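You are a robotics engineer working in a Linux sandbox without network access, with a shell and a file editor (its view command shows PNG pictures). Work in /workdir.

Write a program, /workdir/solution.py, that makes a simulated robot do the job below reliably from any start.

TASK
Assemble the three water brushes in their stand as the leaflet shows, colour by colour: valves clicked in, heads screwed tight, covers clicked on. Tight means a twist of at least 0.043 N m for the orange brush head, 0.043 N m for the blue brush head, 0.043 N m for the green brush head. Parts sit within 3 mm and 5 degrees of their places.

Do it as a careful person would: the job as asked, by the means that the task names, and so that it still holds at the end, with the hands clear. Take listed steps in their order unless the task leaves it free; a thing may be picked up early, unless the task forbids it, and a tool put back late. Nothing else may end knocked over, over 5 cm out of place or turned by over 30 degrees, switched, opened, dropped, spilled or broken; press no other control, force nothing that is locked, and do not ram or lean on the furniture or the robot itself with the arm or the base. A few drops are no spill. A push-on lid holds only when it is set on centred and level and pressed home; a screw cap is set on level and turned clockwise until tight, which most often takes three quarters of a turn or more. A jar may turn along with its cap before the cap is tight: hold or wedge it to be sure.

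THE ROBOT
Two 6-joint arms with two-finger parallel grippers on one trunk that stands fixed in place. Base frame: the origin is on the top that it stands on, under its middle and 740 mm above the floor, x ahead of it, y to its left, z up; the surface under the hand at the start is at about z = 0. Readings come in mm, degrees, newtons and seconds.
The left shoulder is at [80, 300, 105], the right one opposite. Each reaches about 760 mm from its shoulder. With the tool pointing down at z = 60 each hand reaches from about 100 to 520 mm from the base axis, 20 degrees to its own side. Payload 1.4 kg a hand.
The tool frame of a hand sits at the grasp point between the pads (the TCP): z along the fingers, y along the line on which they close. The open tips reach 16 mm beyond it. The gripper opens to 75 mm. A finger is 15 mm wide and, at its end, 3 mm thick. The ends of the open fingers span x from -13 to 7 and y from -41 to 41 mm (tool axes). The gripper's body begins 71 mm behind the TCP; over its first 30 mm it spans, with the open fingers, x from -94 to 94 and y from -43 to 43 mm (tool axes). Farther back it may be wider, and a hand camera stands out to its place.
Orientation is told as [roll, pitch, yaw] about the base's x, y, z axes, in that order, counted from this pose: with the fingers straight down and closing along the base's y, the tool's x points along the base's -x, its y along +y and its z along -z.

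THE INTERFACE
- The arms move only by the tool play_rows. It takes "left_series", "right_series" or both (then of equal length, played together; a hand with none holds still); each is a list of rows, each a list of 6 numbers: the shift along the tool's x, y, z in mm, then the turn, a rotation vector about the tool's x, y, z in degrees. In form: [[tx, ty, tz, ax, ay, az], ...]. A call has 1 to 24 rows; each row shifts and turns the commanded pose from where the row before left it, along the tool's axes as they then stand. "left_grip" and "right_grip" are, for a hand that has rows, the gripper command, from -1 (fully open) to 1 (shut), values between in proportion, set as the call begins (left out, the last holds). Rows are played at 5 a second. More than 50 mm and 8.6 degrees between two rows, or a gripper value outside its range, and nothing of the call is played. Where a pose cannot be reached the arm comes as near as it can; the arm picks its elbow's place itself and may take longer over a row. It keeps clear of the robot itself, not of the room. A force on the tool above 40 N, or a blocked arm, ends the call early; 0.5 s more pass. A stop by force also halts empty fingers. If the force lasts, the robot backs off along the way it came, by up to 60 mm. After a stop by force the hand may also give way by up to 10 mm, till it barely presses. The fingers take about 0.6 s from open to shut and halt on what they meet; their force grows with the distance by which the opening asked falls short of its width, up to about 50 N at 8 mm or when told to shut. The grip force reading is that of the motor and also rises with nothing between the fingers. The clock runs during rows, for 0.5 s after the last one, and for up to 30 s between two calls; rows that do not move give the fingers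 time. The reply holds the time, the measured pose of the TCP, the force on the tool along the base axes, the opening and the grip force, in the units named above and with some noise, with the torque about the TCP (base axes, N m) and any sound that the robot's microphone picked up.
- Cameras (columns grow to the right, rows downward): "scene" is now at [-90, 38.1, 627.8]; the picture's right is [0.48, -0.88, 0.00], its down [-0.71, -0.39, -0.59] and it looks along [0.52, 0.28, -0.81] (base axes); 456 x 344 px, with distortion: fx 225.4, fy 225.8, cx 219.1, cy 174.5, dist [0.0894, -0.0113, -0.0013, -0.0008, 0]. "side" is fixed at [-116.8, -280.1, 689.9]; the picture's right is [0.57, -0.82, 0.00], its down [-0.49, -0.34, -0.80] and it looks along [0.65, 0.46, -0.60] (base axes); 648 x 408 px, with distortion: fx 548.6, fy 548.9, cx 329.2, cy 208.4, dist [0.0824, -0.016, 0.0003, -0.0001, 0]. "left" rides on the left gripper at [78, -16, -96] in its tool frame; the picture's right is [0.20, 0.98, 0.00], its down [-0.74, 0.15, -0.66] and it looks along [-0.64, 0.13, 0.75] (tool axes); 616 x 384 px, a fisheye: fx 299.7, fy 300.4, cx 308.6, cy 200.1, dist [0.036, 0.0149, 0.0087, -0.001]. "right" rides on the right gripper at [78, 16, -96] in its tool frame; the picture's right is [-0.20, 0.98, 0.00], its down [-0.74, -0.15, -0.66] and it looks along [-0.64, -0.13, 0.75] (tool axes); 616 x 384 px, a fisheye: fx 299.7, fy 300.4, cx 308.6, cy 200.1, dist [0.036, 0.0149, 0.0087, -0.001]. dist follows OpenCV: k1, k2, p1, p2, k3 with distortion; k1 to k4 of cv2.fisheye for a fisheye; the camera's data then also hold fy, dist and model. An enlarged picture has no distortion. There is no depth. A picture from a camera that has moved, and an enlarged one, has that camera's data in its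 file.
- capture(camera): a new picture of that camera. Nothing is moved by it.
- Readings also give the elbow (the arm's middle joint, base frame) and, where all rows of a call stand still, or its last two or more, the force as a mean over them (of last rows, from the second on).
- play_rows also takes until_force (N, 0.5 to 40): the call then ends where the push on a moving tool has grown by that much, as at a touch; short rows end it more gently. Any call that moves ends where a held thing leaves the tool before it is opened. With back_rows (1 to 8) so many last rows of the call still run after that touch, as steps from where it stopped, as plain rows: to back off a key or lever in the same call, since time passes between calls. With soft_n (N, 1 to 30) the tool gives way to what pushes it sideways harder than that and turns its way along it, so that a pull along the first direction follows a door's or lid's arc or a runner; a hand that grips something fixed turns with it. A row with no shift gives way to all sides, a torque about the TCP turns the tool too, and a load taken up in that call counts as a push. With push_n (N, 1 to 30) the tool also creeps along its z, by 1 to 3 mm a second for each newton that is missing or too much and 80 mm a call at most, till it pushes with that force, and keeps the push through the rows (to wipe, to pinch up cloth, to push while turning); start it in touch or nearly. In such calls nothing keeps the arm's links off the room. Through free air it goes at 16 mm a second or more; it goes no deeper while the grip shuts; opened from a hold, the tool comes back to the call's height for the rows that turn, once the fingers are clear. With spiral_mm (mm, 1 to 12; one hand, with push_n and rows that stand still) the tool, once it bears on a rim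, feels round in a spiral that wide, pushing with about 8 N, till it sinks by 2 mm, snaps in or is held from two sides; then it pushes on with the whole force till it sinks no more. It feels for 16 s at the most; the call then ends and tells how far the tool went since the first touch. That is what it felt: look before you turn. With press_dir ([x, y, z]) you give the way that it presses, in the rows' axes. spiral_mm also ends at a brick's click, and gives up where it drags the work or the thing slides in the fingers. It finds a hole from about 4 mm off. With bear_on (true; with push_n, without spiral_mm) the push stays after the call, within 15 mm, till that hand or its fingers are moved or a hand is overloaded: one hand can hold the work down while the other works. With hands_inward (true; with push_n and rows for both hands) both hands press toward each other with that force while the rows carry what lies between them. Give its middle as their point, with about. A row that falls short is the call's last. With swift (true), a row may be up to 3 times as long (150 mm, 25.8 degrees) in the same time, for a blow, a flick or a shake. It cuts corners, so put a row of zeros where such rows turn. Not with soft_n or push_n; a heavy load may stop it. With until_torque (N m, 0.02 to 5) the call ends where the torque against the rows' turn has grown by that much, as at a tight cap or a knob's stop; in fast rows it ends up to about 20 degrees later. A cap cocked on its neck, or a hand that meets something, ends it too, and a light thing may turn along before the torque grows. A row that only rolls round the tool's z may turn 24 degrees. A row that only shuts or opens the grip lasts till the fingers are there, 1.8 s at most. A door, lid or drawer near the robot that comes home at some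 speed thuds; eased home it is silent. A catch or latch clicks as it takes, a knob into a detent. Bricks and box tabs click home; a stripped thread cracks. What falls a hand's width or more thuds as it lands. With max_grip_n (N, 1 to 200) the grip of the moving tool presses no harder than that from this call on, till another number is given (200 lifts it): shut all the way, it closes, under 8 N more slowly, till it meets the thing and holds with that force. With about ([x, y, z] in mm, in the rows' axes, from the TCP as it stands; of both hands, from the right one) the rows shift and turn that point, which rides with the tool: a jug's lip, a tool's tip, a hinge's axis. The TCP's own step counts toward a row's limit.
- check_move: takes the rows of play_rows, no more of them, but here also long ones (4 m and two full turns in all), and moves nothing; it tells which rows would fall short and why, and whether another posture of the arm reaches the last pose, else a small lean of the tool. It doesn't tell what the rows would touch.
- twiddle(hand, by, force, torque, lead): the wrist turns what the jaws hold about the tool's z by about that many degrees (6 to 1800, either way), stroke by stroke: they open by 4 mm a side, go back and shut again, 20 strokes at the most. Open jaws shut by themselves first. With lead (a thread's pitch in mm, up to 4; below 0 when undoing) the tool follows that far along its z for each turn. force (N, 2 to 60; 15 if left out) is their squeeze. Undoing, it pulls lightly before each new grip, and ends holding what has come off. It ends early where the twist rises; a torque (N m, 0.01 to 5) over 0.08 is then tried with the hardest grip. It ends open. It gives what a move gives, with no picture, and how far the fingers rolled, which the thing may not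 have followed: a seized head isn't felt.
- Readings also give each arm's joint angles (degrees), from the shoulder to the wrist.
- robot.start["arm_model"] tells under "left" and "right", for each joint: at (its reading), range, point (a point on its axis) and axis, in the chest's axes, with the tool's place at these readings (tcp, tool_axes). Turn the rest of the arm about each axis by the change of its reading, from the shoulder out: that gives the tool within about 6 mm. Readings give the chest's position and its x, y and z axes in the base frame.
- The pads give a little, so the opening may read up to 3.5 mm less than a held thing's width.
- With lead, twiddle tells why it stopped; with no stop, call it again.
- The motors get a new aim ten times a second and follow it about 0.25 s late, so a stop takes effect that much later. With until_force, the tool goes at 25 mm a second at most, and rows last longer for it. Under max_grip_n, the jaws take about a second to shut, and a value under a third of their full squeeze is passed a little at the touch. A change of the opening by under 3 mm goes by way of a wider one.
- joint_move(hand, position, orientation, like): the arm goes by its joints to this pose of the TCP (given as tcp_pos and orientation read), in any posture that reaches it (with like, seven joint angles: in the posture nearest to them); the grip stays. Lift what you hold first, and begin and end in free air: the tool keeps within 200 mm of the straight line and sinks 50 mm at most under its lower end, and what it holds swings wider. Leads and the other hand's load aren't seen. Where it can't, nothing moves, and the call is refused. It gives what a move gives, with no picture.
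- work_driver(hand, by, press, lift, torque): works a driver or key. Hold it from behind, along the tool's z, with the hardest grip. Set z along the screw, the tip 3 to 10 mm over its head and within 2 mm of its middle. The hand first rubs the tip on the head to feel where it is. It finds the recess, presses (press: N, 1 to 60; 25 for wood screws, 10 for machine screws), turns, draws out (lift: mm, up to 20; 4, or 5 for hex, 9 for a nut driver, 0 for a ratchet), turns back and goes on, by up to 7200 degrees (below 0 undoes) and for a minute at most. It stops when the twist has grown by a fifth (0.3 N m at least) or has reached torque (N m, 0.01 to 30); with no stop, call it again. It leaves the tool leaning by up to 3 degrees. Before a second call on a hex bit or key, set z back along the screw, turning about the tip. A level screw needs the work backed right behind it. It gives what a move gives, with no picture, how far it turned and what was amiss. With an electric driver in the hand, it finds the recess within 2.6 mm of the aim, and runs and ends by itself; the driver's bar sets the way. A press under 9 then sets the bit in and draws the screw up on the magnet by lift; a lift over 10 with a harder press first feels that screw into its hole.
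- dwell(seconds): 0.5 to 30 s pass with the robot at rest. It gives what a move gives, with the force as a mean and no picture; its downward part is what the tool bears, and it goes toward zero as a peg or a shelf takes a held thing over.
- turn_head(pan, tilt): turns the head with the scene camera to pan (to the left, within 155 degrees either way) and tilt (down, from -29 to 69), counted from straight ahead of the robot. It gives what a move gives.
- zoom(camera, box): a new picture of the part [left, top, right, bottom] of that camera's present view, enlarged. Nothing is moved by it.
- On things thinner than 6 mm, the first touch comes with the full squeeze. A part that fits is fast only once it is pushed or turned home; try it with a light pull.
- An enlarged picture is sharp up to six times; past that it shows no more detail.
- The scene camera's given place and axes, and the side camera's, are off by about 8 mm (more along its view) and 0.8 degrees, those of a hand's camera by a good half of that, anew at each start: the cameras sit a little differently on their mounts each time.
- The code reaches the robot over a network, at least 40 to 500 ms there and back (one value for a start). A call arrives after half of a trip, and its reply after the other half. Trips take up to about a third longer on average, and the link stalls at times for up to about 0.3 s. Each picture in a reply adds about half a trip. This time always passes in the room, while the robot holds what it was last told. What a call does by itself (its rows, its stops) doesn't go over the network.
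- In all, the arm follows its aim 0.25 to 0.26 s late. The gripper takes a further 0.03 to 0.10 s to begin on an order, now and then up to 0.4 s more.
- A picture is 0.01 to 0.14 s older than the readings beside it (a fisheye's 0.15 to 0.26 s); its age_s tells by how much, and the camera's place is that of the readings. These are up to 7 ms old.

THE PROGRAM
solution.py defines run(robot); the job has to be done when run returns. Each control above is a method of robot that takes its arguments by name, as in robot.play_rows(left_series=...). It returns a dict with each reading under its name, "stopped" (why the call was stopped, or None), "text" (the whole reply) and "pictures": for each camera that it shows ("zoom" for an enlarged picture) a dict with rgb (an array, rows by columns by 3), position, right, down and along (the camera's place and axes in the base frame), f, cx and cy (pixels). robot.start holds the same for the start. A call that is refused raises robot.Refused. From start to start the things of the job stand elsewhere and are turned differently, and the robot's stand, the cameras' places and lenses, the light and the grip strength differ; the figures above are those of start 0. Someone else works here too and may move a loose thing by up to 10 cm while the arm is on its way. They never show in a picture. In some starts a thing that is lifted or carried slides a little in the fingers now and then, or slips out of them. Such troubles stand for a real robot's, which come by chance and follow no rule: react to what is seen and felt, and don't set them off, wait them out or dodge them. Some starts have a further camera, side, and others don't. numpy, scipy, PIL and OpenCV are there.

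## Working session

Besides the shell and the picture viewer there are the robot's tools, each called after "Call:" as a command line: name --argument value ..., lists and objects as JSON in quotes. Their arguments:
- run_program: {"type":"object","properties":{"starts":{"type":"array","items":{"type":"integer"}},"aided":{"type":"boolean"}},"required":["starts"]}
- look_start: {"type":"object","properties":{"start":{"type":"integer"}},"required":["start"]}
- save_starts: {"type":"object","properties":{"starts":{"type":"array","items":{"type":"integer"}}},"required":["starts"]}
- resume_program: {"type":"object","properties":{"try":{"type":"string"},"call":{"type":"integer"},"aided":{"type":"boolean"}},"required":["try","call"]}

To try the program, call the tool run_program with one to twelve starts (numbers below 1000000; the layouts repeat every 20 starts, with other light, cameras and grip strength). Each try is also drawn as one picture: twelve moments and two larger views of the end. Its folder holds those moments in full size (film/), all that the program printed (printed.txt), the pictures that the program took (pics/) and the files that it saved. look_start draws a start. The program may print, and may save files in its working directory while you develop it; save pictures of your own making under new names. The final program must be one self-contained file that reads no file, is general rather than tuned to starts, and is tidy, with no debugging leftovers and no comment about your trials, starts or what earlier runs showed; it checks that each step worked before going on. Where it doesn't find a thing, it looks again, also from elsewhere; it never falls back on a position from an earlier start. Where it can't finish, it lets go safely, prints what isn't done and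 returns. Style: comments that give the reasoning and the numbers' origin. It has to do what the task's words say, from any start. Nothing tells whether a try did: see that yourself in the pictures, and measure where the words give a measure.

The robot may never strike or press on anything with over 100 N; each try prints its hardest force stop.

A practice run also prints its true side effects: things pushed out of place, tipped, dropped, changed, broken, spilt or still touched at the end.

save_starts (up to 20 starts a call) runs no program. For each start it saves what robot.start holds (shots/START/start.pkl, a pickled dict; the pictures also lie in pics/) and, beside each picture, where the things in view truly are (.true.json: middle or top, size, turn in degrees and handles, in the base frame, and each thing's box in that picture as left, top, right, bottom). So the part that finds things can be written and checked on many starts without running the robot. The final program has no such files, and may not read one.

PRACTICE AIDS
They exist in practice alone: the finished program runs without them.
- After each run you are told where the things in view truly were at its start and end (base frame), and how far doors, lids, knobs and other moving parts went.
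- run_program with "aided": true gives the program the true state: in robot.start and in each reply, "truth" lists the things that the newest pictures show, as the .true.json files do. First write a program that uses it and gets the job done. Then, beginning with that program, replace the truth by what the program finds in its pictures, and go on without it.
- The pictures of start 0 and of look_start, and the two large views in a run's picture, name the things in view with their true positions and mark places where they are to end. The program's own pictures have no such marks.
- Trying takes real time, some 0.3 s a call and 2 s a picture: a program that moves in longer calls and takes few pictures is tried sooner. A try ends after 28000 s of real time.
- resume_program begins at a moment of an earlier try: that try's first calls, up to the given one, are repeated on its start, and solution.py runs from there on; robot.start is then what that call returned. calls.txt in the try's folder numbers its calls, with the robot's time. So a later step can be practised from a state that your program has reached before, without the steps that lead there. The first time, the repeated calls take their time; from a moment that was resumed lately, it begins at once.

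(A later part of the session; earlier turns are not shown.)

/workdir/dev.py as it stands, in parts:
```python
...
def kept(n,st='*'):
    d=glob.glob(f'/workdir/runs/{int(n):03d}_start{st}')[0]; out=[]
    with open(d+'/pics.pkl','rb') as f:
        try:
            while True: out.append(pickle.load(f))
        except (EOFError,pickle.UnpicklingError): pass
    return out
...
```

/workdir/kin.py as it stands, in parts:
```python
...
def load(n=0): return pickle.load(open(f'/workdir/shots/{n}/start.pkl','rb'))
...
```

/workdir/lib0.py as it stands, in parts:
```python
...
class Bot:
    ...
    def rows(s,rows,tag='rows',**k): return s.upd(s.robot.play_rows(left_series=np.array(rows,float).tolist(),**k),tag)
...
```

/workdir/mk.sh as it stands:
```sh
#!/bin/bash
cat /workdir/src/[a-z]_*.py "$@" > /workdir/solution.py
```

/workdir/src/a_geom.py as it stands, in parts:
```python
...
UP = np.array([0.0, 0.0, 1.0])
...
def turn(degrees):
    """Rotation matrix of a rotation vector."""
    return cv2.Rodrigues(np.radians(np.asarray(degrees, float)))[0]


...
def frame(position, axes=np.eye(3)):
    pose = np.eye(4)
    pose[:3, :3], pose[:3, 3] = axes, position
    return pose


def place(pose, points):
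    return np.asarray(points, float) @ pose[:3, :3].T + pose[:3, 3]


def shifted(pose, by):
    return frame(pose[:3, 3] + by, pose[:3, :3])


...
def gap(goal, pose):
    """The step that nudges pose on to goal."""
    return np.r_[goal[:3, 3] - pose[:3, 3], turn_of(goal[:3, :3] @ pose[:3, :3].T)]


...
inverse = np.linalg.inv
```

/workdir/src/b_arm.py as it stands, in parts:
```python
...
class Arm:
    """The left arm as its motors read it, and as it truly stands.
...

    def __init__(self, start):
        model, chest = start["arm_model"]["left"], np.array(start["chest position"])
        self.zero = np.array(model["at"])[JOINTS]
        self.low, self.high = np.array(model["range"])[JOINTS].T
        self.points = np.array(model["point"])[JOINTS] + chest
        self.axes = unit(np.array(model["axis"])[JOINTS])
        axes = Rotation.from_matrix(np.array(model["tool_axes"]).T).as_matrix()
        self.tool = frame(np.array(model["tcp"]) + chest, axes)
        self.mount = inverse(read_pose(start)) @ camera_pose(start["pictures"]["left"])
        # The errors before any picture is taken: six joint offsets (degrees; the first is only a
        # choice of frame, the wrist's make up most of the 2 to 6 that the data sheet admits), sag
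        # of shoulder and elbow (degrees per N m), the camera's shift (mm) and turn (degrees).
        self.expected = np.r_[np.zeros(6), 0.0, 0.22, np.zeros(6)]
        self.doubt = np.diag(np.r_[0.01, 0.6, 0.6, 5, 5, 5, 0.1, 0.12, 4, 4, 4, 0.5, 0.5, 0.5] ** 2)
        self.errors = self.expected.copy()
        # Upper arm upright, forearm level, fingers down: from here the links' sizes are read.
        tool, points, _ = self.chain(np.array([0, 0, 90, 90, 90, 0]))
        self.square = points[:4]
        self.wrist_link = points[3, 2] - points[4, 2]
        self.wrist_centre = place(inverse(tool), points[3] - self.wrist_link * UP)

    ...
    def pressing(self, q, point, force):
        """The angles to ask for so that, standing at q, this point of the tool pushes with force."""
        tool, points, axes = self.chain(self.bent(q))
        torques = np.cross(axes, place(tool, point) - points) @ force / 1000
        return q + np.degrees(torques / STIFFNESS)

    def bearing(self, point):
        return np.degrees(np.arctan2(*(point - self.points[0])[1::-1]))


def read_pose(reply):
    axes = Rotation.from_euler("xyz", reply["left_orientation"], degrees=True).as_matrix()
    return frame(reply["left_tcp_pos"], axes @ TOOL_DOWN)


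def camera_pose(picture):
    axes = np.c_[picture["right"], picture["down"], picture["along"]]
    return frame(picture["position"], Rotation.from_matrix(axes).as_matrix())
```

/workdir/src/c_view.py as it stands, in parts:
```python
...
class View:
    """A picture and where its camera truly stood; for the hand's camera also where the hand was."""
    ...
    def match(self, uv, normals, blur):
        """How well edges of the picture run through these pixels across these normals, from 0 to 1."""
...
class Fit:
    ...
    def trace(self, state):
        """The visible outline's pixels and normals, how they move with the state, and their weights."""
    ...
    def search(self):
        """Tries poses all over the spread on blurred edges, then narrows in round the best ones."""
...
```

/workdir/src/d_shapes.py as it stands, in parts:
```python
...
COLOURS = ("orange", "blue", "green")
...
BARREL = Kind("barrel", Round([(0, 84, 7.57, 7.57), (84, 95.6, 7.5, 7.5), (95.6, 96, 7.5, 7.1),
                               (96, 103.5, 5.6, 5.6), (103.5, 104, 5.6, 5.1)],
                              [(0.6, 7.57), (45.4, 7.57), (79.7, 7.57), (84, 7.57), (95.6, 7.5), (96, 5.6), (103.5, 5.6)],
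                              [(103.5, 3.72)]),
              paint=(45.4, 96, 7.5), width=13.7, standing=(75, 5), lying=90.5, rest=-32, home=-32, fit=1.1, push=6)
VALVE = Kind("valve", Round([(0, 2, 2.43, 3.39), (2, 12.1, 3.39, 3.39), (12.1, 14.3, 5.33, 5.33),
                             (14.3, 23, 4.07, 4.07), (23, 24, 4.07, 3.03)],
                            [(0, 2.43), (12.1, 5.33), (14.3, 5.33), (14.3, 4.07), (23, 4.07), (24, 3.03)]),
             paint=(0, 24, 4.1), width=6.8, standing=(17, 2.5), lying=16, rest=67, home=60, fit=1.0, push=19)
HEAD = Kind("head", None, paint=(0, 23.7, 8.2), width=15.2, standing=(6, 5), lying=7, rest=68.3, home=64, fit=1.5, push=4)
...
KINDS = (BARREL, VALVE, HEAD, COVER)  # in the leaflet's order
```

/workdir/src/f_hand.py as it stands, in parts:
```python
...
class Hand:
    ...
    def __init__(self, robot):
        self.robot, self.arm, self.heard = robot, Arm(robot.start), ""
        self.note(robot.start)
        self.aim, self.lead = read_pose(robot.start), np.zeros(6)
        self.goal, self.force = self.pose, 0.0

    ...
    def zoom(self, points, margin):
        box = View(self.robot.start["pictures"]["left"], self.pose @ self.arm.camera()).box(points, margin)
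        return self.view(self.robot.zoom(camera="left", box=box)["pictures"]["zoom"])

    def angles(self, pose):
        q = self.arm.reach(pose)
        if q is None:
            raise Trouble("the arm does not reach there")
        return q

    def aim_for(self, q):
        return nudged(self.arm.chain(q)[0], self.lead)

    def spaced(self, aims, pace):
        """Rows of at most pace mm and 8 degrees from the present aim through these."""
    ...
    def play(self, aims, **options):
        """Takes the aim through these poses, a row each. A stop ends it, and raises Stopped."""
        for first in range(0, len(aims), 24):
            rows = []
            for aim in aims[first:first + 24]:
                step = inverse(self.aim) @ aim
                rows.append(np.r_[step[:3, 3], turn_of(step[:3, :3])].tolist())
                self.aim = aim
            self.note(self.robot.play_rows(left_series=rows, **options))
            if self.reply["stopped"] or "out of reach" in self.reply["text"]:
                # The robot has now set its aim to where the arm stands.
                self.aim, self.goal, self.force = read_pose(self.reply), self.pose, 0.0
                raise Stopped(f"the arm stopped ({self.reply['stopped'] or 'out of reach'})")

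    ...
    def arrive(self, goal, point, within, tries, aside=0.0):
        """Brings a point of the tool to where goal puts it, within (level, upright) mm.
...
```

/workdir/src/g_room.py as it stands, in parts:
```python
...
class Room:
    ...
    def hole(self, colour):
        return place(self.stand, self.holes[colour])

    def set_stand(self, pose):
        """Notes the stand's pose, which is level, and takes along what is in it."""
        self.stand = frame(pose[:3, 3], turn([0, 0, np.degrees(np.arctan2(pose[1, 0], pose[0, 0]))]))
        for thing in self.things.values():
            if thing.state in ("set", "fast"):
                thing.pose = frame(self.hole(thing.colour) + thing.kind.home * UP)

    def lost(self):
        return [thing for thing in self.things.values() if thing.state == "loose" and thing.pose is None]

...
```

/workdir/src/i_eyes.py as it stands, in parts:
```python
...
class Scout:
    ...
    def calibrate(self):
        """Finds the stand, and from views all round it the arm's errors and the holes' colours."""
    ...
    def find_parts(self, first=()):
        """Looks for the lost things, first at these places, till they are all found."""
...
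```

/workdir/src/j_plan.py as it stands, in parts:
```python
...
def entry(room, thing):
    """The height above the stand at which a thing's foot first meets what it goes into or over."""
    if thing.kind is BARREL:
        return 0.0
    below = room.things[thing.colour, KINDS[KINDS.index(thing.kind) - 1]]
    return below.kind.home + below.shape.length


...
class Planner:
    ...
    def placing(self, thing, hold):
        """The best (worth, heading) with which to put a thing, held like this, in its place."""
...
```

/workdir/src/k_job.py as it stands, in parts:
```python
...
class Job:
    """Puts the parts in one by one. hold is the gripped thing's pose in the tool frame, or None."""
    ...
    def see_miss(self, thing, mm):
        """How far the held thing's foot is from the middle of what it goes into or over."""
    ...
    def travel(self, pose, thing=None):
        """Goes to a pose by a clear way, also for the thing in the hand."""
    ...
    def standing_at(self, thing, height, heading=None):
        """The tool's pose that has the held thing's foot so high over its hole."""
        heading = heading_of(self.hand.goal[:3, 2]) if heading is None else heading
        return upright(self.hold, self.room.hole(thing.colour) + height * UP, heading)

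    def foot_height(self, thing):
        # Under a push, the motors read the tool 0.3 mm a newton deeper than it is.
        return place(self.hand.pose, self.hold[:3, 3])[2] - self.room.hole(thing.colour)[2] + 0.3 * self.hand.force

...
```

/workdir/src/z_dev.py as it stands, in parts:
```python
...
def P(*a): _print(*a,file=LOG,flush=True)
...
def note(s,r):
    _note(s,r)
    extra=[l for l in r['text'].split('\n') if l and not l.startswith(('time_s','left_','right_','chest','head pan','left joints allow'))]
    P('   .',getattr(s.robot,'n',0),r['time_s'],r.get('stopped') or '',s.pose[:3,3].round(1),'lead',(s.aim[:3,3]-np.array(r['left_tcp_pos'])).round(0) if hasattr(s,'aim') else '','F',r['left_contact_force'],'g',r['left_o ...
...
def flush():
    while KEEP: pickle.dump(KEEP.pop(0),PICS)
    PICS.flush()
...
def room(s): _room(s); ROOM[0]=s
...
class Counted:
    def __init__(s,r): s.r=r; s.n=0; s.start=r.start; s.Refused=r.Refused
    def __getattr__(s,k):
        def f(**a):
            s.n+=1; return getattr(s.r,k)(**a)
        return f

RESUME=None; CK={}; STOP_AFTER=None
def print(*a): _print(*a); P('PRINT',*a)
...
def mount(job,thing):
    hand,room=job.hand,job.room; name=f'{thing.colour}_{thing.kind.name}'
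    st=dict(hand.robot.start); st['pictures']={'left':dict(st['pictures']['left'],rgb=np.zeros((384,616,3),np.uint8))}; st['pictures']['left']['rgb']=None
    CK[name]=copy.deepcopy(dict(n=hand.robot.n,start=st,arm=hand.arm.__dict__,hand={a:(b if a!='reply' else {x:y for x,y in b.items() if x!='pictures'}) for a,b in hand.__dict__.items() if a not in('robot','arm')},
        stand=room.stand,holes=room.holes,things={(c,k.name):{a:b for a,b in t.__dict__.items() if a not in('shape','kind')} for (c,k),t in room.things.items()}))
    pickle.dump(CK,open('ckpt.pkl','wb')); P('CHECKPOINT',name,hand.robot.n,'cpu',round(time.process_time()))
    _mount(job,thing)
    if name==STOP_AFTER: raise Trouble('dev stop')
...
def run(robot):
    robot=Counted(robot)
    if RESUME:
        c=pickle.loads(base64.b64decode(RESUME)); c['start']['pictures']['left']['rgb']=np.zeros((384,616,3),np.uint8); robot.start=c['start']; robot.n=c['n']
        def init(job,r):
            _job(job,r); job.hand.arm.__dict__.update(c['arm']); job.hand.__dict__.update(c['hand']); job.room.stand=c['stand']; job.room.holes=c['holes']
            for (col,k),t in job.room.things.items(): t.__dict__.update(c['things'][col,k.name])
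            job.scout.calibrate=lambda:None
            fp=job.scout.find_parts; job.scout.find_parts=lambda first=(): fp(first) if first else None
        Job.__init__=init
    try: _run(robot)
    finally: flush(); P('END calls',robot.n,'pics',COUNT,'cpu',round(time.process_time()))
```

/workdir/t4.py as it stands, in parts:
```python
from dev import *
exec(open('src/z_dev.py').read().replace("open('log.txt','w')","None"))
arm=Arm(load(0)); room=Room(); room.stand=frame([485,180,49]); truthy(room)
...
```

```bash
cd /workdir && grep -l "spiral" *.py src_old/* runs/*/solution.py 2>/dev/null | head; grep -h "spiral" x*.py e*.py | head -5 | cut -c1-250; grep -h -i "spiral\|felt\|since the first touch" runs/*/log.txt runs/*/printed.txt 2>/dev/null | cut -c1-330 | head -12; sed -n '/CHECKPOINT green_head/,$p' runs/043_start0/log.txt | grep "REL\|<< see_gap\|stopped\|CHECK\|heard" | cut -c1-260; tail -12 runs/043_start0/log.txt | cut -c1-200
```

```text
runs/025_start0/solution.py
   . 190.9  [482.28 188.27 146.79] lead [-1.7 -0.3  3.8] F [-0.7, 0.6, 6.8] [-0.06, 0.01, -0.02] g 13.7 50.5 the left tool went since the first touch: [0.4, 1.5, -1.1]
the left tool went since the first touch: [0.4, 1.5, -1.1]
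   . 225.1  [478.53 193.46 114.09] lead [-2.3  1.9 49.4] F [3.6, 0.6, 9.9] [-0.1, 0.08, -0.01] g 13.7 50.2 the left tool went since the first touch: [0.6, 0.9, -1.4]
the left tool went since the first touch: [0.6, 0.9, -1.4]
   . 261.0  [474.31 188.04 143.67] lead [-1.4  0.1 55.1] F [1.7, 5.3, 10.8] [0.0, 0.2, -0.07] g 13.7 50.0 the left tool went since the first touch: [0.9, 0.5, -2.2]
the left tool went since the first touch: [0.9, 0.5, -2.2]
CHECKPOINT green_head 1492 cpu 140
   fit see_base BARREL.shape 0.97 at [417.2 181.1  16.1] axis [ 0. -0.  1.] moved [-0.9  0.1  1.2]
   fit see_base BARREL.shape 0.98 at [416.4 178.8  16.4] axis [0. 0. 1.] moved [-1.  -2.3  0.3]
   fit see_base BARREL.shape 0.97 at [416.5 179.   16.4] axis [0. 0. 1.] moved [-0.2 -0.1  0. ]
   fit see_base BARREL.shape 0.92 at [418.6 180.6  15.4] axis [-0.   -0.01  1.  ] moved [ 1.8  1.4 -1. ]
<< see_gap 3.75
REL green 153.0 barrel -82.0 0 [117.0, 182.0]
   fit see_base BARREL.shape 0.95 at [417.8 181.7  14.9] axis [ 0.   -0.01  1.  ] moved [-0.7  1.6 -0.4]
<< see_gap 3.44
REL green 16.0 barrel -95.0 0 [116.0, 181.0]
   fit see_base BARREL.shape 0.97 at [418.  182.7  14.8] axis [-0.   -0.01  1.  ] moved [ 0.1  1.6 -0.1]
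<< see_gap 2.74
REL green -121.0 barrel -108.0 0 [116.0, 181.0]
   fit see_base BARREL.shape 0.98 at [418.1 183.2  15. ] axis [ 0.   -0.01  1.  ] moved [0.1 1.2 0.1]
<< see_gap 1.82
REL green 102.0 barrel -120.0 0 [115.0, 180.0]
   fit see_base BARREL.shape 0.98 at [418.1 182.3  14.8] axis [ 0.   -0.01  1.  ] moved [-0.1 -0.2 -0.2]
<< see_gap 1.18
REL green -34.0 barrel -134.0 0 [114.0, 179.0]
   fit see_base BARREL.shape 0.95 at [417.6 181.6  14.8] axis [ 0. -0.  1.] moved [-0.5  0.  -0. ]
<< see_gap 0.08
REL green -171.0 barrel -147.0 0 [113.0, 178.0]
   fit see_base BARREL.shape 0.97 at [417.8 181.5  15. ] axis [ 0. -0.  1.] moved [-0.   0.2  0.2]
<< see_gap -0.29
REL green 154.0 barrel 100.0 0 [113.0, 178.0]
   fit see_base BARREL.shape 0.97 at [417.8 181.7  15. ] axis [ 0. -0.  1.] moved [-0.1  0.5  0. ]
<< see_gap -0.19
REL green 153.0 barrel -49.0 0 [113.0, 178.0]
   . 1616 4171.8 stopped in row 3 (left hand): the torque grew by the amount asked; the commanded pose is now the measured one [413.8 179.3 137.3] lead [-18.  22. -43.] F [-2.8, 0.5, -0.3] g 15.6 stopped in row 3 (left hand): the torque grew by the amount aske
CHECKPOINT blue_cover 1619 cpu 156
   . 1639 4227.9  [474.5 183.8 165.5] lead [-8.  3. -5.] F [0.7, 0.1, 4.5] g 16.0 heard: snap
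   fit see_base BARREL.shape 0.97 at [485.1 179.6  14.3] axis [-0.  0.  1.] moved [-0.1  0.4  0.4]
<< see_gap 0.16
CHECKPOINT green_cover 1643 cpu 161
   . 1668 4298.3  [410.  184.3 165.1] lead [-7.  4. -6.] F [1.0, 1.3, 5.0] g 16.0 heard: snap
   fit see_base BARREL.shape 0.96 at [419.5 179.9  14.6] axis [-0.  0.  1.] moved [-1.5  0.2  0.9]
<< see_gap -0.04
<< foot_height 90.02
   . 1669 4300.5  [410.2 184.1 165.9] lead [2. 1. 7.] F [0.3, -0.8, 0.8] g 16.0 
   . 1670 4301.8  [410.2 183.9 165.9] lead [2. 1. 7.] F [0.0, 0.1, -0.5] g 30.8 
   . 1671 4303.3  [410.3 184.  191.5] lead [-1.  2.  5.] F [-0.4, 0.5, -0.4] g 30.8 
>> see_gap green cover
pic 343 see_gap
   fit see_base BARREL.shape 0.96 at [419.5 179.9  14.6] axis [-0.  0.  1.] moved [-1.5  0.2  0.9]
   fit see_gap COVER.shape 0.80 at [419.9 179.9 134.3] axis [ 0.03 -0.01  1.  ] moved [ 0.5 -0.1 -0. ]
<< see_gap -0.04
PRINT the arm does not reach there
PRINT Not done: orange head, orange cover
END calls 1672 pics [344] cpu 165
```

View /workdir/runs/043_start0/film.png

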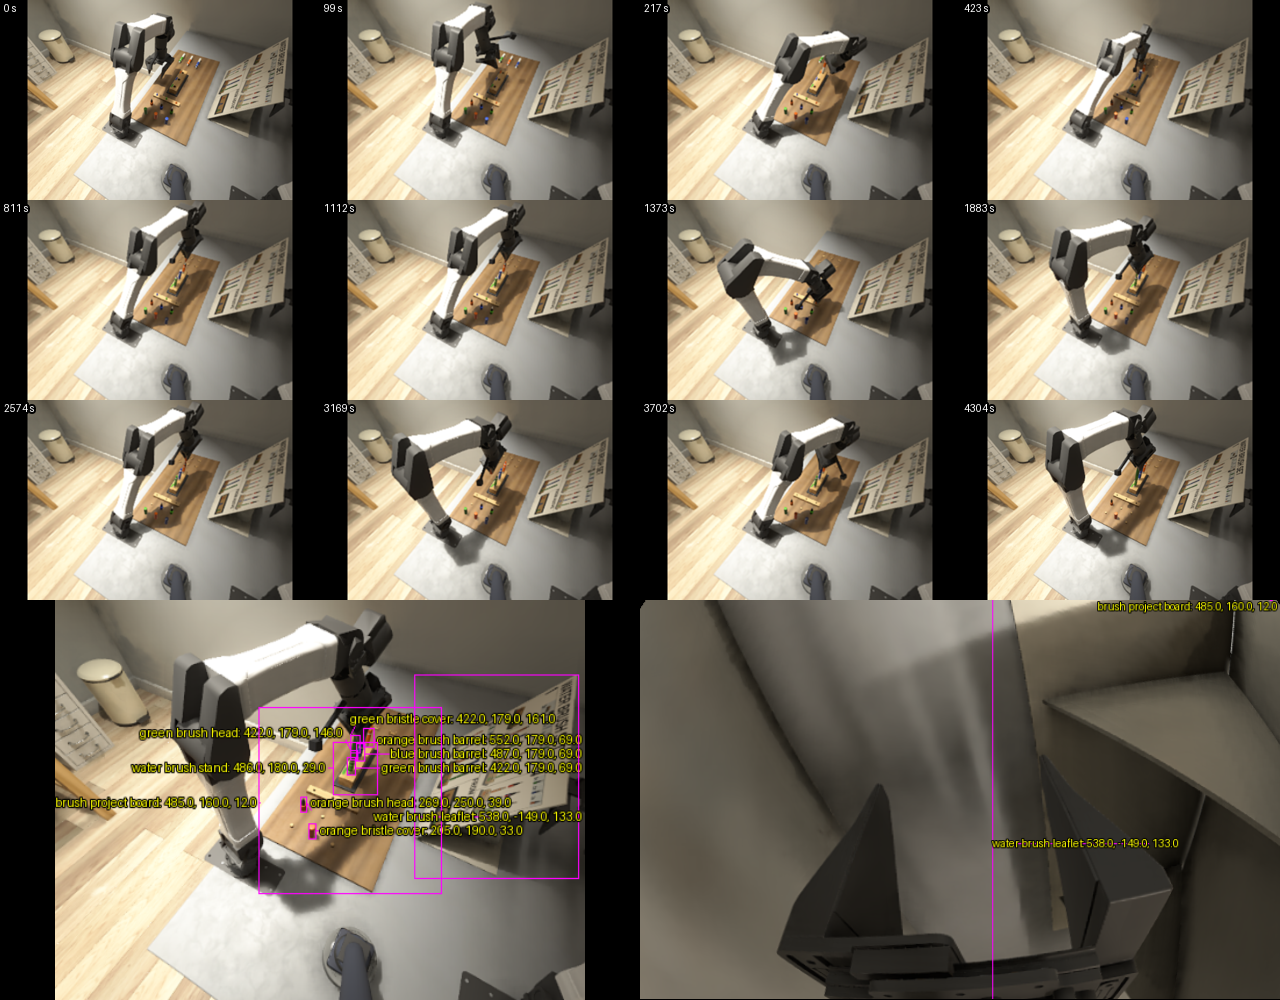

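```bash
cd /workdir && sed -n '262,300p' runs/043_start0/log.txt | grep -v ">> see_\|pic \|>> foot" | cut -c1-150; awk '/CHECKPOINT blue_barrel/,/CHECKPOINT green_barrel/' runs/043_start0/log.txt | grep "<< see_miss\|<< foot\|hold" | paste - - - | cut -c1-150; cat x9.py | head -60 | cut -c1-220
```

```text
   fit see_held BARREL.shape 0.98 at [416.8 180.1  49.7] axis [-0. -0.  1.] moved [-0.1 -0.   0.2]
   hold [-75.1   1.7  73.5] ang 51.2 
   fit see_base STAND 0.93 at [480.2 179.1  46.7] axis [-0.  0.  1.] moved [-1.  -1.8  0. ]
<< see_miss [1.61 0.84 2.97]
   . 168 465.1  [413.9 189.2 153.5] lead [-1. -0.  1.] F [0.2, 0.3, -0.2] g 13.7 
   fit see_held BARREL.shape 0.98 at [416.4 178.9  48.7] axis [0. 0. 1.] moved [0. 0. 0.]
   hold [-75.1   1.7  73.4] ang 51.2 
   fit see_base STAND 0.91 at [480.2 179.4  47. ] axis [-0. -0.  1.] moved [0.  0.1 0.3]
<< see_miss [ 1.2  -0.76  1.82]
   . 170 469.5  [413.9 189.4 154.1] lead [-1.  0.  1.] F [0.3, 0.4, 0.5] g 13.7 
   fit see_held BARREL.shape 0.98 at [416.3 178.8  49.6] axis [0. 0. 1.] moved [0. 0. 0.]
   hold [-75.1   1.7  73.4] ang 51.2 
   fit see_base STAND 0.95 at [480.2 179.3  47.2] axis [-0. -0.  1.] moved [-0.  -0.3  0.3]
<< see_miss [ 1.11 -0.79  2.4 ]
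   . 172 474.0  [413.3 190.  154. ] lead [-0. -1.  1.] F [0.2, 1.0, -0.2] g 13.7 
   . 173 477.9  [413.9 189.8 155. ] lead [-1. -1.  1.] F [0.8, -0.2, 0.0] g 13.7 
   fit see_held BARREL.shape 0.98 at [416.7 179.   50.2] axis [0. 0. 1.] moved [ 0.1 -0.1 -0.1]
   hold [-75.1   1.6  73.6] ang 51.2 
   fit see_base STAND 0.94 at [480.4 179.3  47.1] axis [-0. -0.  1.] moved [ 0.1 -0.3 -0.1]
<< see_miss [ 1.38 -0.54  3.17]
   . 175 482.4  [413.5 190.1 154.8] lead [-0. -1.  1.] F [1.1, 0.2, 1.0] g 13.7 
   fit see_held BARREL.shape 0.98 at [416.3 179.3  50.1] axis [0. 0. 1.] moved [-0.   0.1  0. ]
   hold [-75.1   1.6  73.5] ang 51.2 
   fit see_base STAND 0.98 at [480.3 179.3  47.1] axis [-0. -0.  1.] moved [-0.1 -0.2  0. ]
<< see_miss [ 1.   -0.25  3.05]
   . 177 485.2  [415.1 189.3 152.6] lead [-2.  1. -8.] F [1.0, 0.1, 2.3] g 13.7 
<< foot_height 1.42
   hold [-68.3   0.5  79.8] ang 45.1 	   hold [-68.1   0.7  79.6] ang 45.1 	<< see_miss [ 1.75 -0.26 14.86]
   hold [-68.2   0.8  79.6] ang 45.1 	<< see_miss [1.85 1.76 2.76]	   hold [-68.3   0.7  79.8] ang 45.1 
<< see_miss [ 1.23 -0.55  1.65]	   hold [-68.3   0.7  79.8] ang 45.1 	<< see_miss [1.36 0.38 4.09]
   hold [-68.2   0.7  79.8] ang 45.1 	<< see_miss [ 0.93 -0.89  2.7 ]	   hold [-68.2   0.8  79.6] ang 45.1 
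<< see_miss [ 0.51 -0.81  1.84]	<< foot_height 0.32	<< foot_height 0.32
   hold [-68.3   0.8  79.7] ang 45.1 	<< see_miss [ 1.43 -0.65  3.84]	   hold [-68.2   0.8  79.5] ang 45.1 
<< see_miss [ 1.9 -1.7  6.2]	   hold [-68.3   0.8  79.5] ang 45.2 	<< see_miss [-0.26 -0.41 -0.18]
<< foot_height -2.61	<< foot_height -30.62	<< foot_height -31.3
def run(robot):
    hand,room,K=begin(robot); arm=hand.arm
    try:
        hand.grip(50)
        for kind in ('head','cover'):
            for c in COLOURS:
                t=room.things[c,kind]
                for h,p,up in ((-60,55,45),(-25,60,25),(35,62,55),(-90,70,50)):
                    G=shifted(upright_grasp(t,h,p),up*UP); q=arm.reach(G,2)
                    if q is None or room.clearance(carried(G,hand.points()))<9 or np.hypot(*(place(G,[78,-16,-96])[:2]-[80,300]))<120: P('skip',c,kind,h); continue
                    travel(hand,room,G); v=hand.zoom(place(t.pose,[[0,0,0],[0,0,65 if kind=='head' else 48]]),8)
                    f=Fit(v,t.shape,t.pose,spread_of([3,3,1],.3),room.hiding([t])); keep(v,f'{c} {kind} {f.support:.2f}',items=[(kind.upper(),f.pose)],things={k:x.pose for k,x in room.things.items()},key=(c,kind))
    finally: save()
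```

```bash
cd /workdir && cat > t17.py <<'E'
from dev import *
import re
K=kept(43,0); L=open('runs/043_start0/log.txt').read().split('\n')
last=None; rows=[]
for l in L:
    m=re.match(r'   \. (\d+) [\d.]+  \[([^\]]*)\]',l)
    if m: last=(int(m[1]),np.array(m[2].split(),float))
    m=re.match(r'pic (\d+) see_miss',l)
    if m: rows.append((last[0],int(m[1]),K[int(m[1])]['tool'][:3,3]-last[1]))
for r in rows[:22]: print(r)
d=np.array([r[2] for r in rows]); print(d.mean(0),d.std(0)); print(d[40:100].mean(0),d[40:100].std(0))
E
python t17.py
```

```text
(68, 5, array([0.72, 0.25, 0.1 ]))
(71, 6, array([ 0.66,  0.13, -0.16]))
(74, 7, array([ 0.85,  0.49, -0.2 ]))
(76, 8, array([ 0.93,  0.25, -0.21]))
(79, 9, array([ 0.7 ,  0.45, -0.45]))
(82, 10, array([ 0.69,  0.62, -0.39]))
(113, 17, array([ 0.75, -0.74, -0.57]))
(116, 18, array([ 0.82, -0.69, -0.36]))
(118, 19, array([ 0.67, -0.55, -0.09]))
(121, 20, array([ 0.76, -0.71, -0.02]))
(123, 21, array([ 1.09, -0.5 , -0.29]))
(126, 22, array([ 1.05, -0.94, -0.05]))
(131, 23, array([ 1.03, -0.62, -0.05]))
(134, 24, array([ 1.06, -0.53, -0.48]))
(137, 25, array([ 1.06, -0.63, -0.14]))
(163, 31, array([ 0.96, -0.68,  0.11]))
(166, 32, array([ 0.97, -0.69, -0.06]))
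(168, 33, array([ 0.71, -0.33, -0.23]))
(170, 34, array([ 0.64, -0.66, -0.01]))
(173, 35, array([ 0.94, -0.46, -0.14]))
(175, 36, array([ 0.95, -0.46, -0.12]))
(180, 37, array([ 0.79, -0.29, -0.05]))
[ 0.01 -0.03 -0.62] [0.38 0.27 0.27]
[-0.13  0.01 -0.72] [0.16 0.21 0.2 ]
```

```bash
cd /workdir && cat >> t17.py <<'E'
print()
rows=[]
for l in L:
    m=re.match(r'   \. (\d+) [\d.]+  \[([^\]]*)\]',l)
    if m: last=(int(m[1]),np.array(m[2].split(),float))
    m=re.match(r'pic (\d+) (\w+)',l)
    if m: T=K[int(m[1])]['tool']; rows.append((m[2],K[int(m[1])]['opening'],(T[:3,3]-last[1])@T[:3,:3],T[:3,0]))
for r in rows[:14]+rows[14::22]: print(r)
import pickle
for n in (0,1,2,3):
    s=pickle.load(open(f'shots/{n}/start.pkl','rb')); print((inverse(read_pose(s))@camera_pose(s['pictures']['left']))[:3,3], s['pictures']['left']['position'], s['left_tcp_pos'])
E
python t17.py | tail -36; ls runs/043_start0/pics | head -5; cat runs/043_start0/pics/$(ls runs/043_start0/pics | grep json | head -1) | head -c 900
```

```text
[ 0.01 -0.03 -0.62] [0.38 0.27 0.27]
[-0.13  0.01 -0.72] [0.16 0.21 0.2 ]

('see_loose', 29.3, array([ 0.56, -0.53,  0.39]), array([-0.68, -0.22, -0.7 ]))
('see_loose', 29.3, array([ 0.5 , -0.66,  0.28]), array([-0.67, -0.22, -0.71]))
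('see_loose', 29.3, array([ 0.78, -0.46,  0.34]), array([-0.67, -0.22, -0.71]))
('see_loose', 29.3, array([ 0.42, -0.38,  0.31]), array([-0.67, -0.22, -0.71]))
('pick', 13.7, array([ 1.59, -0.66,  1.06]), array([-0.67, -0.22, -0.71]))
('see_miss', 13.7, array([0.55, 0.41, 0.34]), array([0.44, 0.71, 0.55]))
('see_miss', 13.7, array([0.3 , 0.39, 0.48]), array([0.46, 0.7 , 0.56]))
('see_miss', 13.7, array([0.63, 0.29, 0.73]), array([0.47, 0.68, 0.56]))
('see_miss', 13.7, array([0.5 , 0.49, 0.69]), array([0.48, 0.68, 0.56]))
('see_miss', 13.7, array([0.39, 0.15, 0.85]), array([0.47, 0.68, 0.56]))
('see_miss', 13.7, array([0.53, 0.05, 0.86]), array([0.48, 0.68, 0.56]))
('see_gap', 29.6, array([0.6 , 0.35, 0.5 ]), array([0.48, 0.67, 0.57]))
('see_loose', 29.6, array([ 0.59, -0.38,  0.43]), array([-0.71,  0.02, -0.71]))
('see_loose', 29.6, array([0.41, 0.22, 0.22]), array([-0.7 , -0.01, -0.71]))
('see_loose', 29.6, array([0.63, 0.03, 0.33]), array([-0.71, -0.  , -0.71]))
('see_miss', 13.7, array([ 0.29, -0.85,  0.57]), array([ 0.1 , -0.62,  0.78]))
('see_miss', 6.8, array([ 0.17, -0.02,  0.5 ]), array([-0.79,  0.36, -0.5 ]))
('see_miss', 6.8, array([0.49, 0.09, 0.46]), array([-0.78,  0.35, -0.51]))
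('see_miss', 6.8, array([0.51, 0.09, 0.56]), array([-0.79,  0.35, -0.5 ]))
('see_miss', 6.8, array([ 0.51, -0.05,  0.44]), array([-0.79,  0.36, -0.5 ]))
('see_miss', 6.8, array([0.31, 0.  , 0.5 ]), array([-0.79,  0.38, -0.48]))
('see_miss', 6.8, array([0.31, 0.07, 0.56]), array([-0.75,  0.42, -0.5 ]))
('see_miss', 15.6, array([ 0.55, -0.39,  0.62]), array([-0.79,  0.36, -0.5 ]))
('see_miss', 15.6, array([0.38, 0.09, 0.54]), array([-0.77,  0.34, -0.54]))
('see_loose', 30.4, array([ 0.67, -0.24,  0.44]), array([-0.81, -0.1 , -0.58]))
('see_miss', 15.6, array([ 0.43, -0.03,  0.5 ]), array([-0.76,  0.33, -0.55]))
('see_miss', 15.2, array([ 0.24, -0.23,  0.33]), array([-0.77,  0.38, -0.51]))
('see_miss', 15.2, array([ 0.37, -0.14,  0.39]), array([-0.77,  0.38, -0.51]))
('see_gap', 30.4, array([ 1.78, -0.71,  0.19]), array([-0.52, -0.78, -0.34]))
[ 77.72 -16.2  -96.21] [321.7 280.4 209.9] [397.9, 296.1, 112.4]
[ 78.18 -15.67 -95.75] [322.1 281.1 205.5] [399.1, 296.1, 108.7]
[ 78.11 -15.73 -95.44] [321.3 280.9 208.7] [398.1, 296.0, 112.1]
[ 78.51 -16.   -95.5 ] [321.2 280.8 203. ] [398.2, 296.3, 106.2]
060_zoom.json
060_zoom.png
065_zoom.json
065_zoom.png
069_zoom.json
{"position": [557.1, 304.8, 222.6], "right": [0.8575, 0.098, 0.5049], "down": [-0.3132, -0.6792, 0.6638], "along": [0.408, -0.7274, -0.5518], "f": 1086.5, "cx": 252.7, "cy": 538.4, "age_s": 0.206}
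```

```bash
cd /workdir && cat > solution.py <<'E'
import numpy as np
def run(robot):
    def go(row,n,**k):
        for _ in range(n): r=robot.play_rows(left_series=[row]*24,**k)
        print(row,n,np.array(row)*24*n,r['left_tcp_pos'],r['left_orientation'])
    go([0,0,0,0,0,0],1)
    go([0.04,0.14,-0.26,0,0,0],6)
    go([0,0.09,0,0,0,0],8)
    go([0,0,0,0,0,0.04],6)
    for _ in range(12): r=robot.play_rows(left_series=[[0,3,0,0,0,0],[0,-1.5,0,0,0,0],[0,-.8,0,0,0,0],[0,-.4,0,0,0,0],[0,-.2,0,0,0,0],[0,-.1,0,0,0,0]]*4)
    print(r['left_tcp_pos'],r['left_orientation'])
E
```

```text
(no output)
```

Call:
run_program --starts '[0]' --aided true

```text
start 0: the program ran to its end; ended at 182 s after 33 calls; force stops 0; side effects: none; picture: runs/044_start0/film.png
truly, at the start (base frame, mm): orange brush barrel middle [721.0, 189.0, 22.0], turned 90.0 degrees; blue brush barrel middle [721.0, 129.0, 22.0], turned 90.0 degrees; green brush barrel middle [721.0, 249.0, 22.0], turned 90.0 degrees; orange brush valve middle [335.0, 130.0, 22.0], turned 180.0 degrees; orange brush head middle [270.0, 250.0, 39.0], turned 180.0 degrees; orange bristle cover middle [205.0, 190.0, 33.0], turned 180.0 degrees; blue brush valve middle [335.0, 250.0, 22.0], turned 180.0 degrees; blue brush head middle [270.0, 190.0, 40.0], turned 180.0 degrees; blue bristle cover middle [205.0, 130.0, 33.0], turned 180.0 degrees; green brush valve middle [335.0, 190.0, 22.0], turned 180.0 degrees; green brush head middle [270.0, 130.0, 42.0], turned 180.0 degrees; green bristle cover middle [205.0, 250.0, 33.0], turned 180.0 degrees; water brush stand middle [485.0, 180.0, 29.0], turned 180.0 degrees; brush project board middle [485.0, 160.0, 12.0], turned 180.0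 degrees; water brush leaflet middle [538.0, -149.0, 133.0], turned 178.0 degrees
truly, at the end (base frame, mm): orange brush barrel middle [721.0, 189.0, 22.0], turned 90.0 degrees; blue brush barrel middle [721.0, 129.0, 22.0], turned 90.0 degrees; green brush barrel middle [721.0, 249.0, 22.0], turned 90.0 degrees; orange brush valve middle [335.0, 130.0, 22.0], turned 180.0 degrees; orange brush head middle [270.0, 250.0, 39.0], turned 180.0 degrees; orange bristle cover middle [205.0, 190.0, 33.0], turned 180.0 degrees; blue brush valve middle [335.0, 250.0, 22.0], turned 180.0 degrees; blue brush head middle [270.0, 190.0, 40.0], turned 180.0 degrees; blue bristle cover middle [205.0, 130.0, 33.0], turned 180.0 degrees; green brush valve middle [335.0, 190.0, 22.0], turned 180.0 degrees; green brush head middle [270.0, 130.0, 42.0], turned 180.0 degrees; green bristle cover middle [205.0, 250.0, 33.0], turned 180.0 degrees; water brush leaflet middle [538.0, -149.0, 133.0], turned 178.0 degrees; water brush stand middle [485.0, 180.0, 29.0], turned 180.0 degrees; brush project board middle [485.0, 160.0, 12.0], turned 180.0 degrees
[0, 0, 0, 0, 0, 0] 1 [0 0 0 0 0 0] [397.9, 295.9, 112.4] [-0.4, 0.9, 0.0]
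[0.04, 0.14, -0.26, 0, 0, 0] 6 [  5.76  20.16 -37.44   0.     0.     0.  ] [397.9, 309.7, 150.2] [-0.3, 0.6, 0.2]
[0, 0.09, 0, 0, 0, 0] 8 [ 0.   17.28  0.    0.    0.    0.  ] [396.7, 328.3, 150.3] [-0.2, 0.6, 0.3]
[0, 0, 0, 0, 0, 0.04] 6 [0.   0.   0.   0.   0.   5.76] [396.9, 330.3, 150.6] [-0.3, 0.5, -5.3]
[397.2, 330.2, 151.6] [-0.3, 0.1, -5.9]
```

```bash
cd /workdir && python - <<'E'
s=open('src/f_hand.py').read()
s=s.replace('''        self.robot, self.arm, self.heard = robot, Arm(robot.start), ""
        self.note(robot.start)
        self.aim, self.lead = read_pose(robot.start), np.zeros(6)
''','''        # The start's own reading is some tenths of a mm off its picture, so a new pair is taken.
        self.first = robot.capture(camera="left")
        self.robot, self.arm, self.heard = robot, Arm(robot.start, self.first), ""
        self.note(self.first)
        self.aim, self.lead = read_pose(self.first), np.zeros(6)
''').replace('View(self.robot.start["pictures"]["left"]','View(self.first["pictures"]["left"]')
s=s.replace('''                self.aim, self.goal, self.force = read_pose(self.reply), self.pose, 0.0
''','''                self.aim, self.lead, self.goal, self.force = read_pose(self.reply), np.zeros(6), self.pose, 0.0
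''')
open('src/f_hand.py','w').write(s)
s=open('src/b_arm.py').read()
s=s.replace("def __init__(self, start):","def __init__(self, start, reply):").replace('inverse(read_pose(start)) @ camera_pose(start["pictures"]["left"])','inverse(read_pose(reply)) @ camera_pose(reply["pictures"]["left"])')
open('src/b_arm.py','w').write(s)
s=open('src/z_dev.py').read()
s=s.replace("""    st=dict(hand.robot.start); st['pictures']={'left':dict(st['pictures']['left'],rgb=np.zeros((384,616,3),np.uint8))}; st['pictures']['left']['rgb']=None
""","""    st=dict(hand.robot.start); st['pictures']={}; fi=dict(hand.first); fi['pictures']={'left':dict(fi['pictures']['left'],rgb=None)}
""").replace("start=st,arm","start=st,first=fi,arm").replace("if a not in('robot','arm')}","if a not in('robot','arm','first')}")
s=s.replace("c['start']['pictures']['left']['rgb']=np.zeros((384,616,3),np.uint8); robot.start=c['start']; robot.n=c['n']","c['first']['pictures']['left']['rgb']=np.zeros((384,616,3),np.uint8); robot.start=c['start']; robot.n=c['n']; robot.capture=lambda camera:c['first']")
s=s.replace("_job(job,r); job.hand.arm","_job(job,r); del robot.capture; job.hand.arm")
s=s.replace("""            s.n+=1; return getattr(s.r,k)(**a)
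""","""            s.n+=1; r=getattr(s.r,k)(**a)
            if r['time_s']>LIMIT or time.time()-T0>REAL: raise SystemExit('dev time limit')
            return r
""").replace("RESUME=None;","LIMIT=2600; REAL=4200; T0=time.time(); RESUME=None;")
s=s.replace("hand.robot.n,'cpu',round(time.process_time()))","hand.robot.n,'t',hand.reply['time_s'],'cpu',round(time.process_time()),'real',round(time.time()-T0))")
s=s.replace("    finally: flush(); P('END calls',robot.n,'pics',COUNT,'cpu',round(time.process_time()))","    except SystemExit as e: print(e)\n    finally: flush(); P('END calls',robot.n,'pics',COUNT,'cpu',round(time.process_time()),'real',round(time.time()-T0))")
open('src/z_dev.py','w').write(s)
E
grep -n "Arm(" *.py | grep -v "^solution\|^e1\|^x" | head
cat > x13.py <<'E'

import os,re
SEED=int(re.search(r'start(\d+)',os.getcwd())[1]) if re.search(r'start(\d+)',os.getcwd()) else 0
LIMIT=1250; REAL=2400
def rows_of(hand,foot,seq):
    aims=[]
    for goal,f in seq:
        q=hand.angles(goal); aims.append(hand.aim_for(hand.arm.pressing(q,foot,np.array(f,float))))
    hand.play(hand.spaced(aims,45))
def trial(job,thing,heading,strategy):
    hand,kind,top=job.hand,thing.kind,entry(job.room,thing)
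    stop,inside,F={BARREL:(0,-3,1.5),VALVE:(70.6,69.5,2.5),HEAD:(74.3,72,2.5)}[kind]
    t0=hand.reply['time_s']
    for hop in range(4):
        hand.arrive(job.standing_at(thing,top+3.5,heading),job.hold[:3,3],(0.6,1.5),2,aside=5)
        miss,foot=job.see_miss(thing,1.5),job.hold[:3,3]
        if np.hypot(*miss[:2])<kind.fit and miss[2]<6: break
    hand.goal,hand.lead=hand.pose,gap(hand.aim,read_pose(hand.reply))
    goal=job.standing_at(thing,stop-1,heading)
    def state():
        p=place(hand.pose,foot)-job.room.hole(thing.colour); p[2]+=0.3*hand.force
        return p
    hand.press(foot,(goal,0,int((miss[2]+top-stop+1)/1.5)+1),(goal,0,2)); trace=[state()]
    hand.press(foot,(goal,F,3)); trace.append(state())
    b=hand.arm.bearing(job.room.hole(thing.colour)); u=lambda a: turn([0,0,b+a])[:,0]
    centre=place(goal,foot); done=0 if trace[-1][2]<inside else None
    for level in (1,2,3):
        if done is not None: break
        if strategy=='star':
            L=F*0.4+0.7*level
            seq=[(goal,L*s*u(a+20*level)-F*UP) for a in (0,60,120) for s in (.6,1,.6,0,-.6,-1,-.6,0)]
        elif strategy=='circle':
            seq=[(shifted(goal,(1+2*level-2+2*k/21)*u(k*45)),-F*UP) for k in range(22)]+[(goal,-F*UP)]*2
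        elif strategy=='cone':
            seq=[(frame(centre,turn(2*level*min(1,(k+1)/3,(23-k)/3)*u(k*36)))@frame(-centre)@goal,-F*UP) for k in range(24)]
        elif strategy=='line':
            seq=[(shifted(goal,(2+2*level)*s*u(a+20*level)),-F*UP) for a in (0,60,120) for s in (.6,1,.6,0,-.6,-1,-.6,0)]
        elif strategy=='force':
            hand.press(foot,(goal,F+2*level,4)); seq=None
        if seq: rows_of(hand,foot,seq)
        trace.append(state())
        if trace[-1][2]<inside: done=level
    P('TRIAL',kind.name,strategy,done,'hops',hop+1,'miss',miss.round(1),*[t.round(1) for t in trace],'t',round(hand.reply['time_s']-t0))
    hand.press(foot,(job.standing_at(thing,job.foot_height(thing),heading),0,3),(job.standing_at(thing,top+6,heading),0,8))
    return done
def set_on(job,thing):
    hand,kind,top=job.hand,thing.kind,entry(job.room,thing)
    heading=job.planner.placing(thing,job.hold)[1]
    job.travel(job.standing_at(thing,top+20,heading),thing); job.see_miss(thing,3)
    S=['star','circle','cone','line']+(['force'] if kind is VALVE else [])
    for k in range(7): trial(job,thing,heading,S[(k+SEED)%len(S)])
    if kind is HEAD: raise SystemExit('done')
    _press=hand.press
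    for k in range(8):
        class In(Exception): pass
        def press(point,*st,**o):
            if len(st)==2 and st[1][2]==8 and job.foot_height(thing)<(-3 if kind is BARREL else 69.5): raise In()
            return _press(point,*st,**o)
        hand.press=press
        try: trial(job,thing,heading,S[(k+SEED+3)%len(S)])
        except In:
            del hand.press
            hand.press(job.hold[:3,3],(job.standing_at(thing,kind.rest,heading),3.5,3+int((top-kind.rest)/3)))
            thing.state='set'; job.room.set_stand(job.room.stand); return
        del hand.press
    raise SystemExit('not in')
Job.set_on=set_on
def work(job):
    job.scout.calibrate(); job.scout.find_parts(); P('LOST',[str(t) for t in job.room.lost()])
    for kind in KINDS[:3]:
        t=job.room.things[COLOURS[SEED%3],kind]; job.mount(t)
        if t.state!='fast': return
Job.work=work
E
./mk.sh x13.py; python -c "import ast;ast.parse(open('solution.py').read())"
```

```text
kin.py:43:        a=Arm(load(n))
study4.py:11:    a=Arm(load(st)); L=[d for d in L if d['res']<.2 and d['tag']=='pose']
study5.py:11:    a=Arm(load(st)); L=[d for d in L if d['res']<.2 and d['tag']=='pose']
t1.py:4:a=Arm(load(0)); rng=np.random.default_rng(1)
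t2.py:5:    arm=Arm(load(st)); stand=frame([485,180,49]); S=[]; t=time.time(); ims=[]
t3.py:6:    arm=Arm(load(st)); stand=frame([485,180,49]); S=[]; ims=[]
t4.py:3:arm=Arm(load(0)); room=Room(); room.stand=frame([485,180,49]); truthy(room)
```

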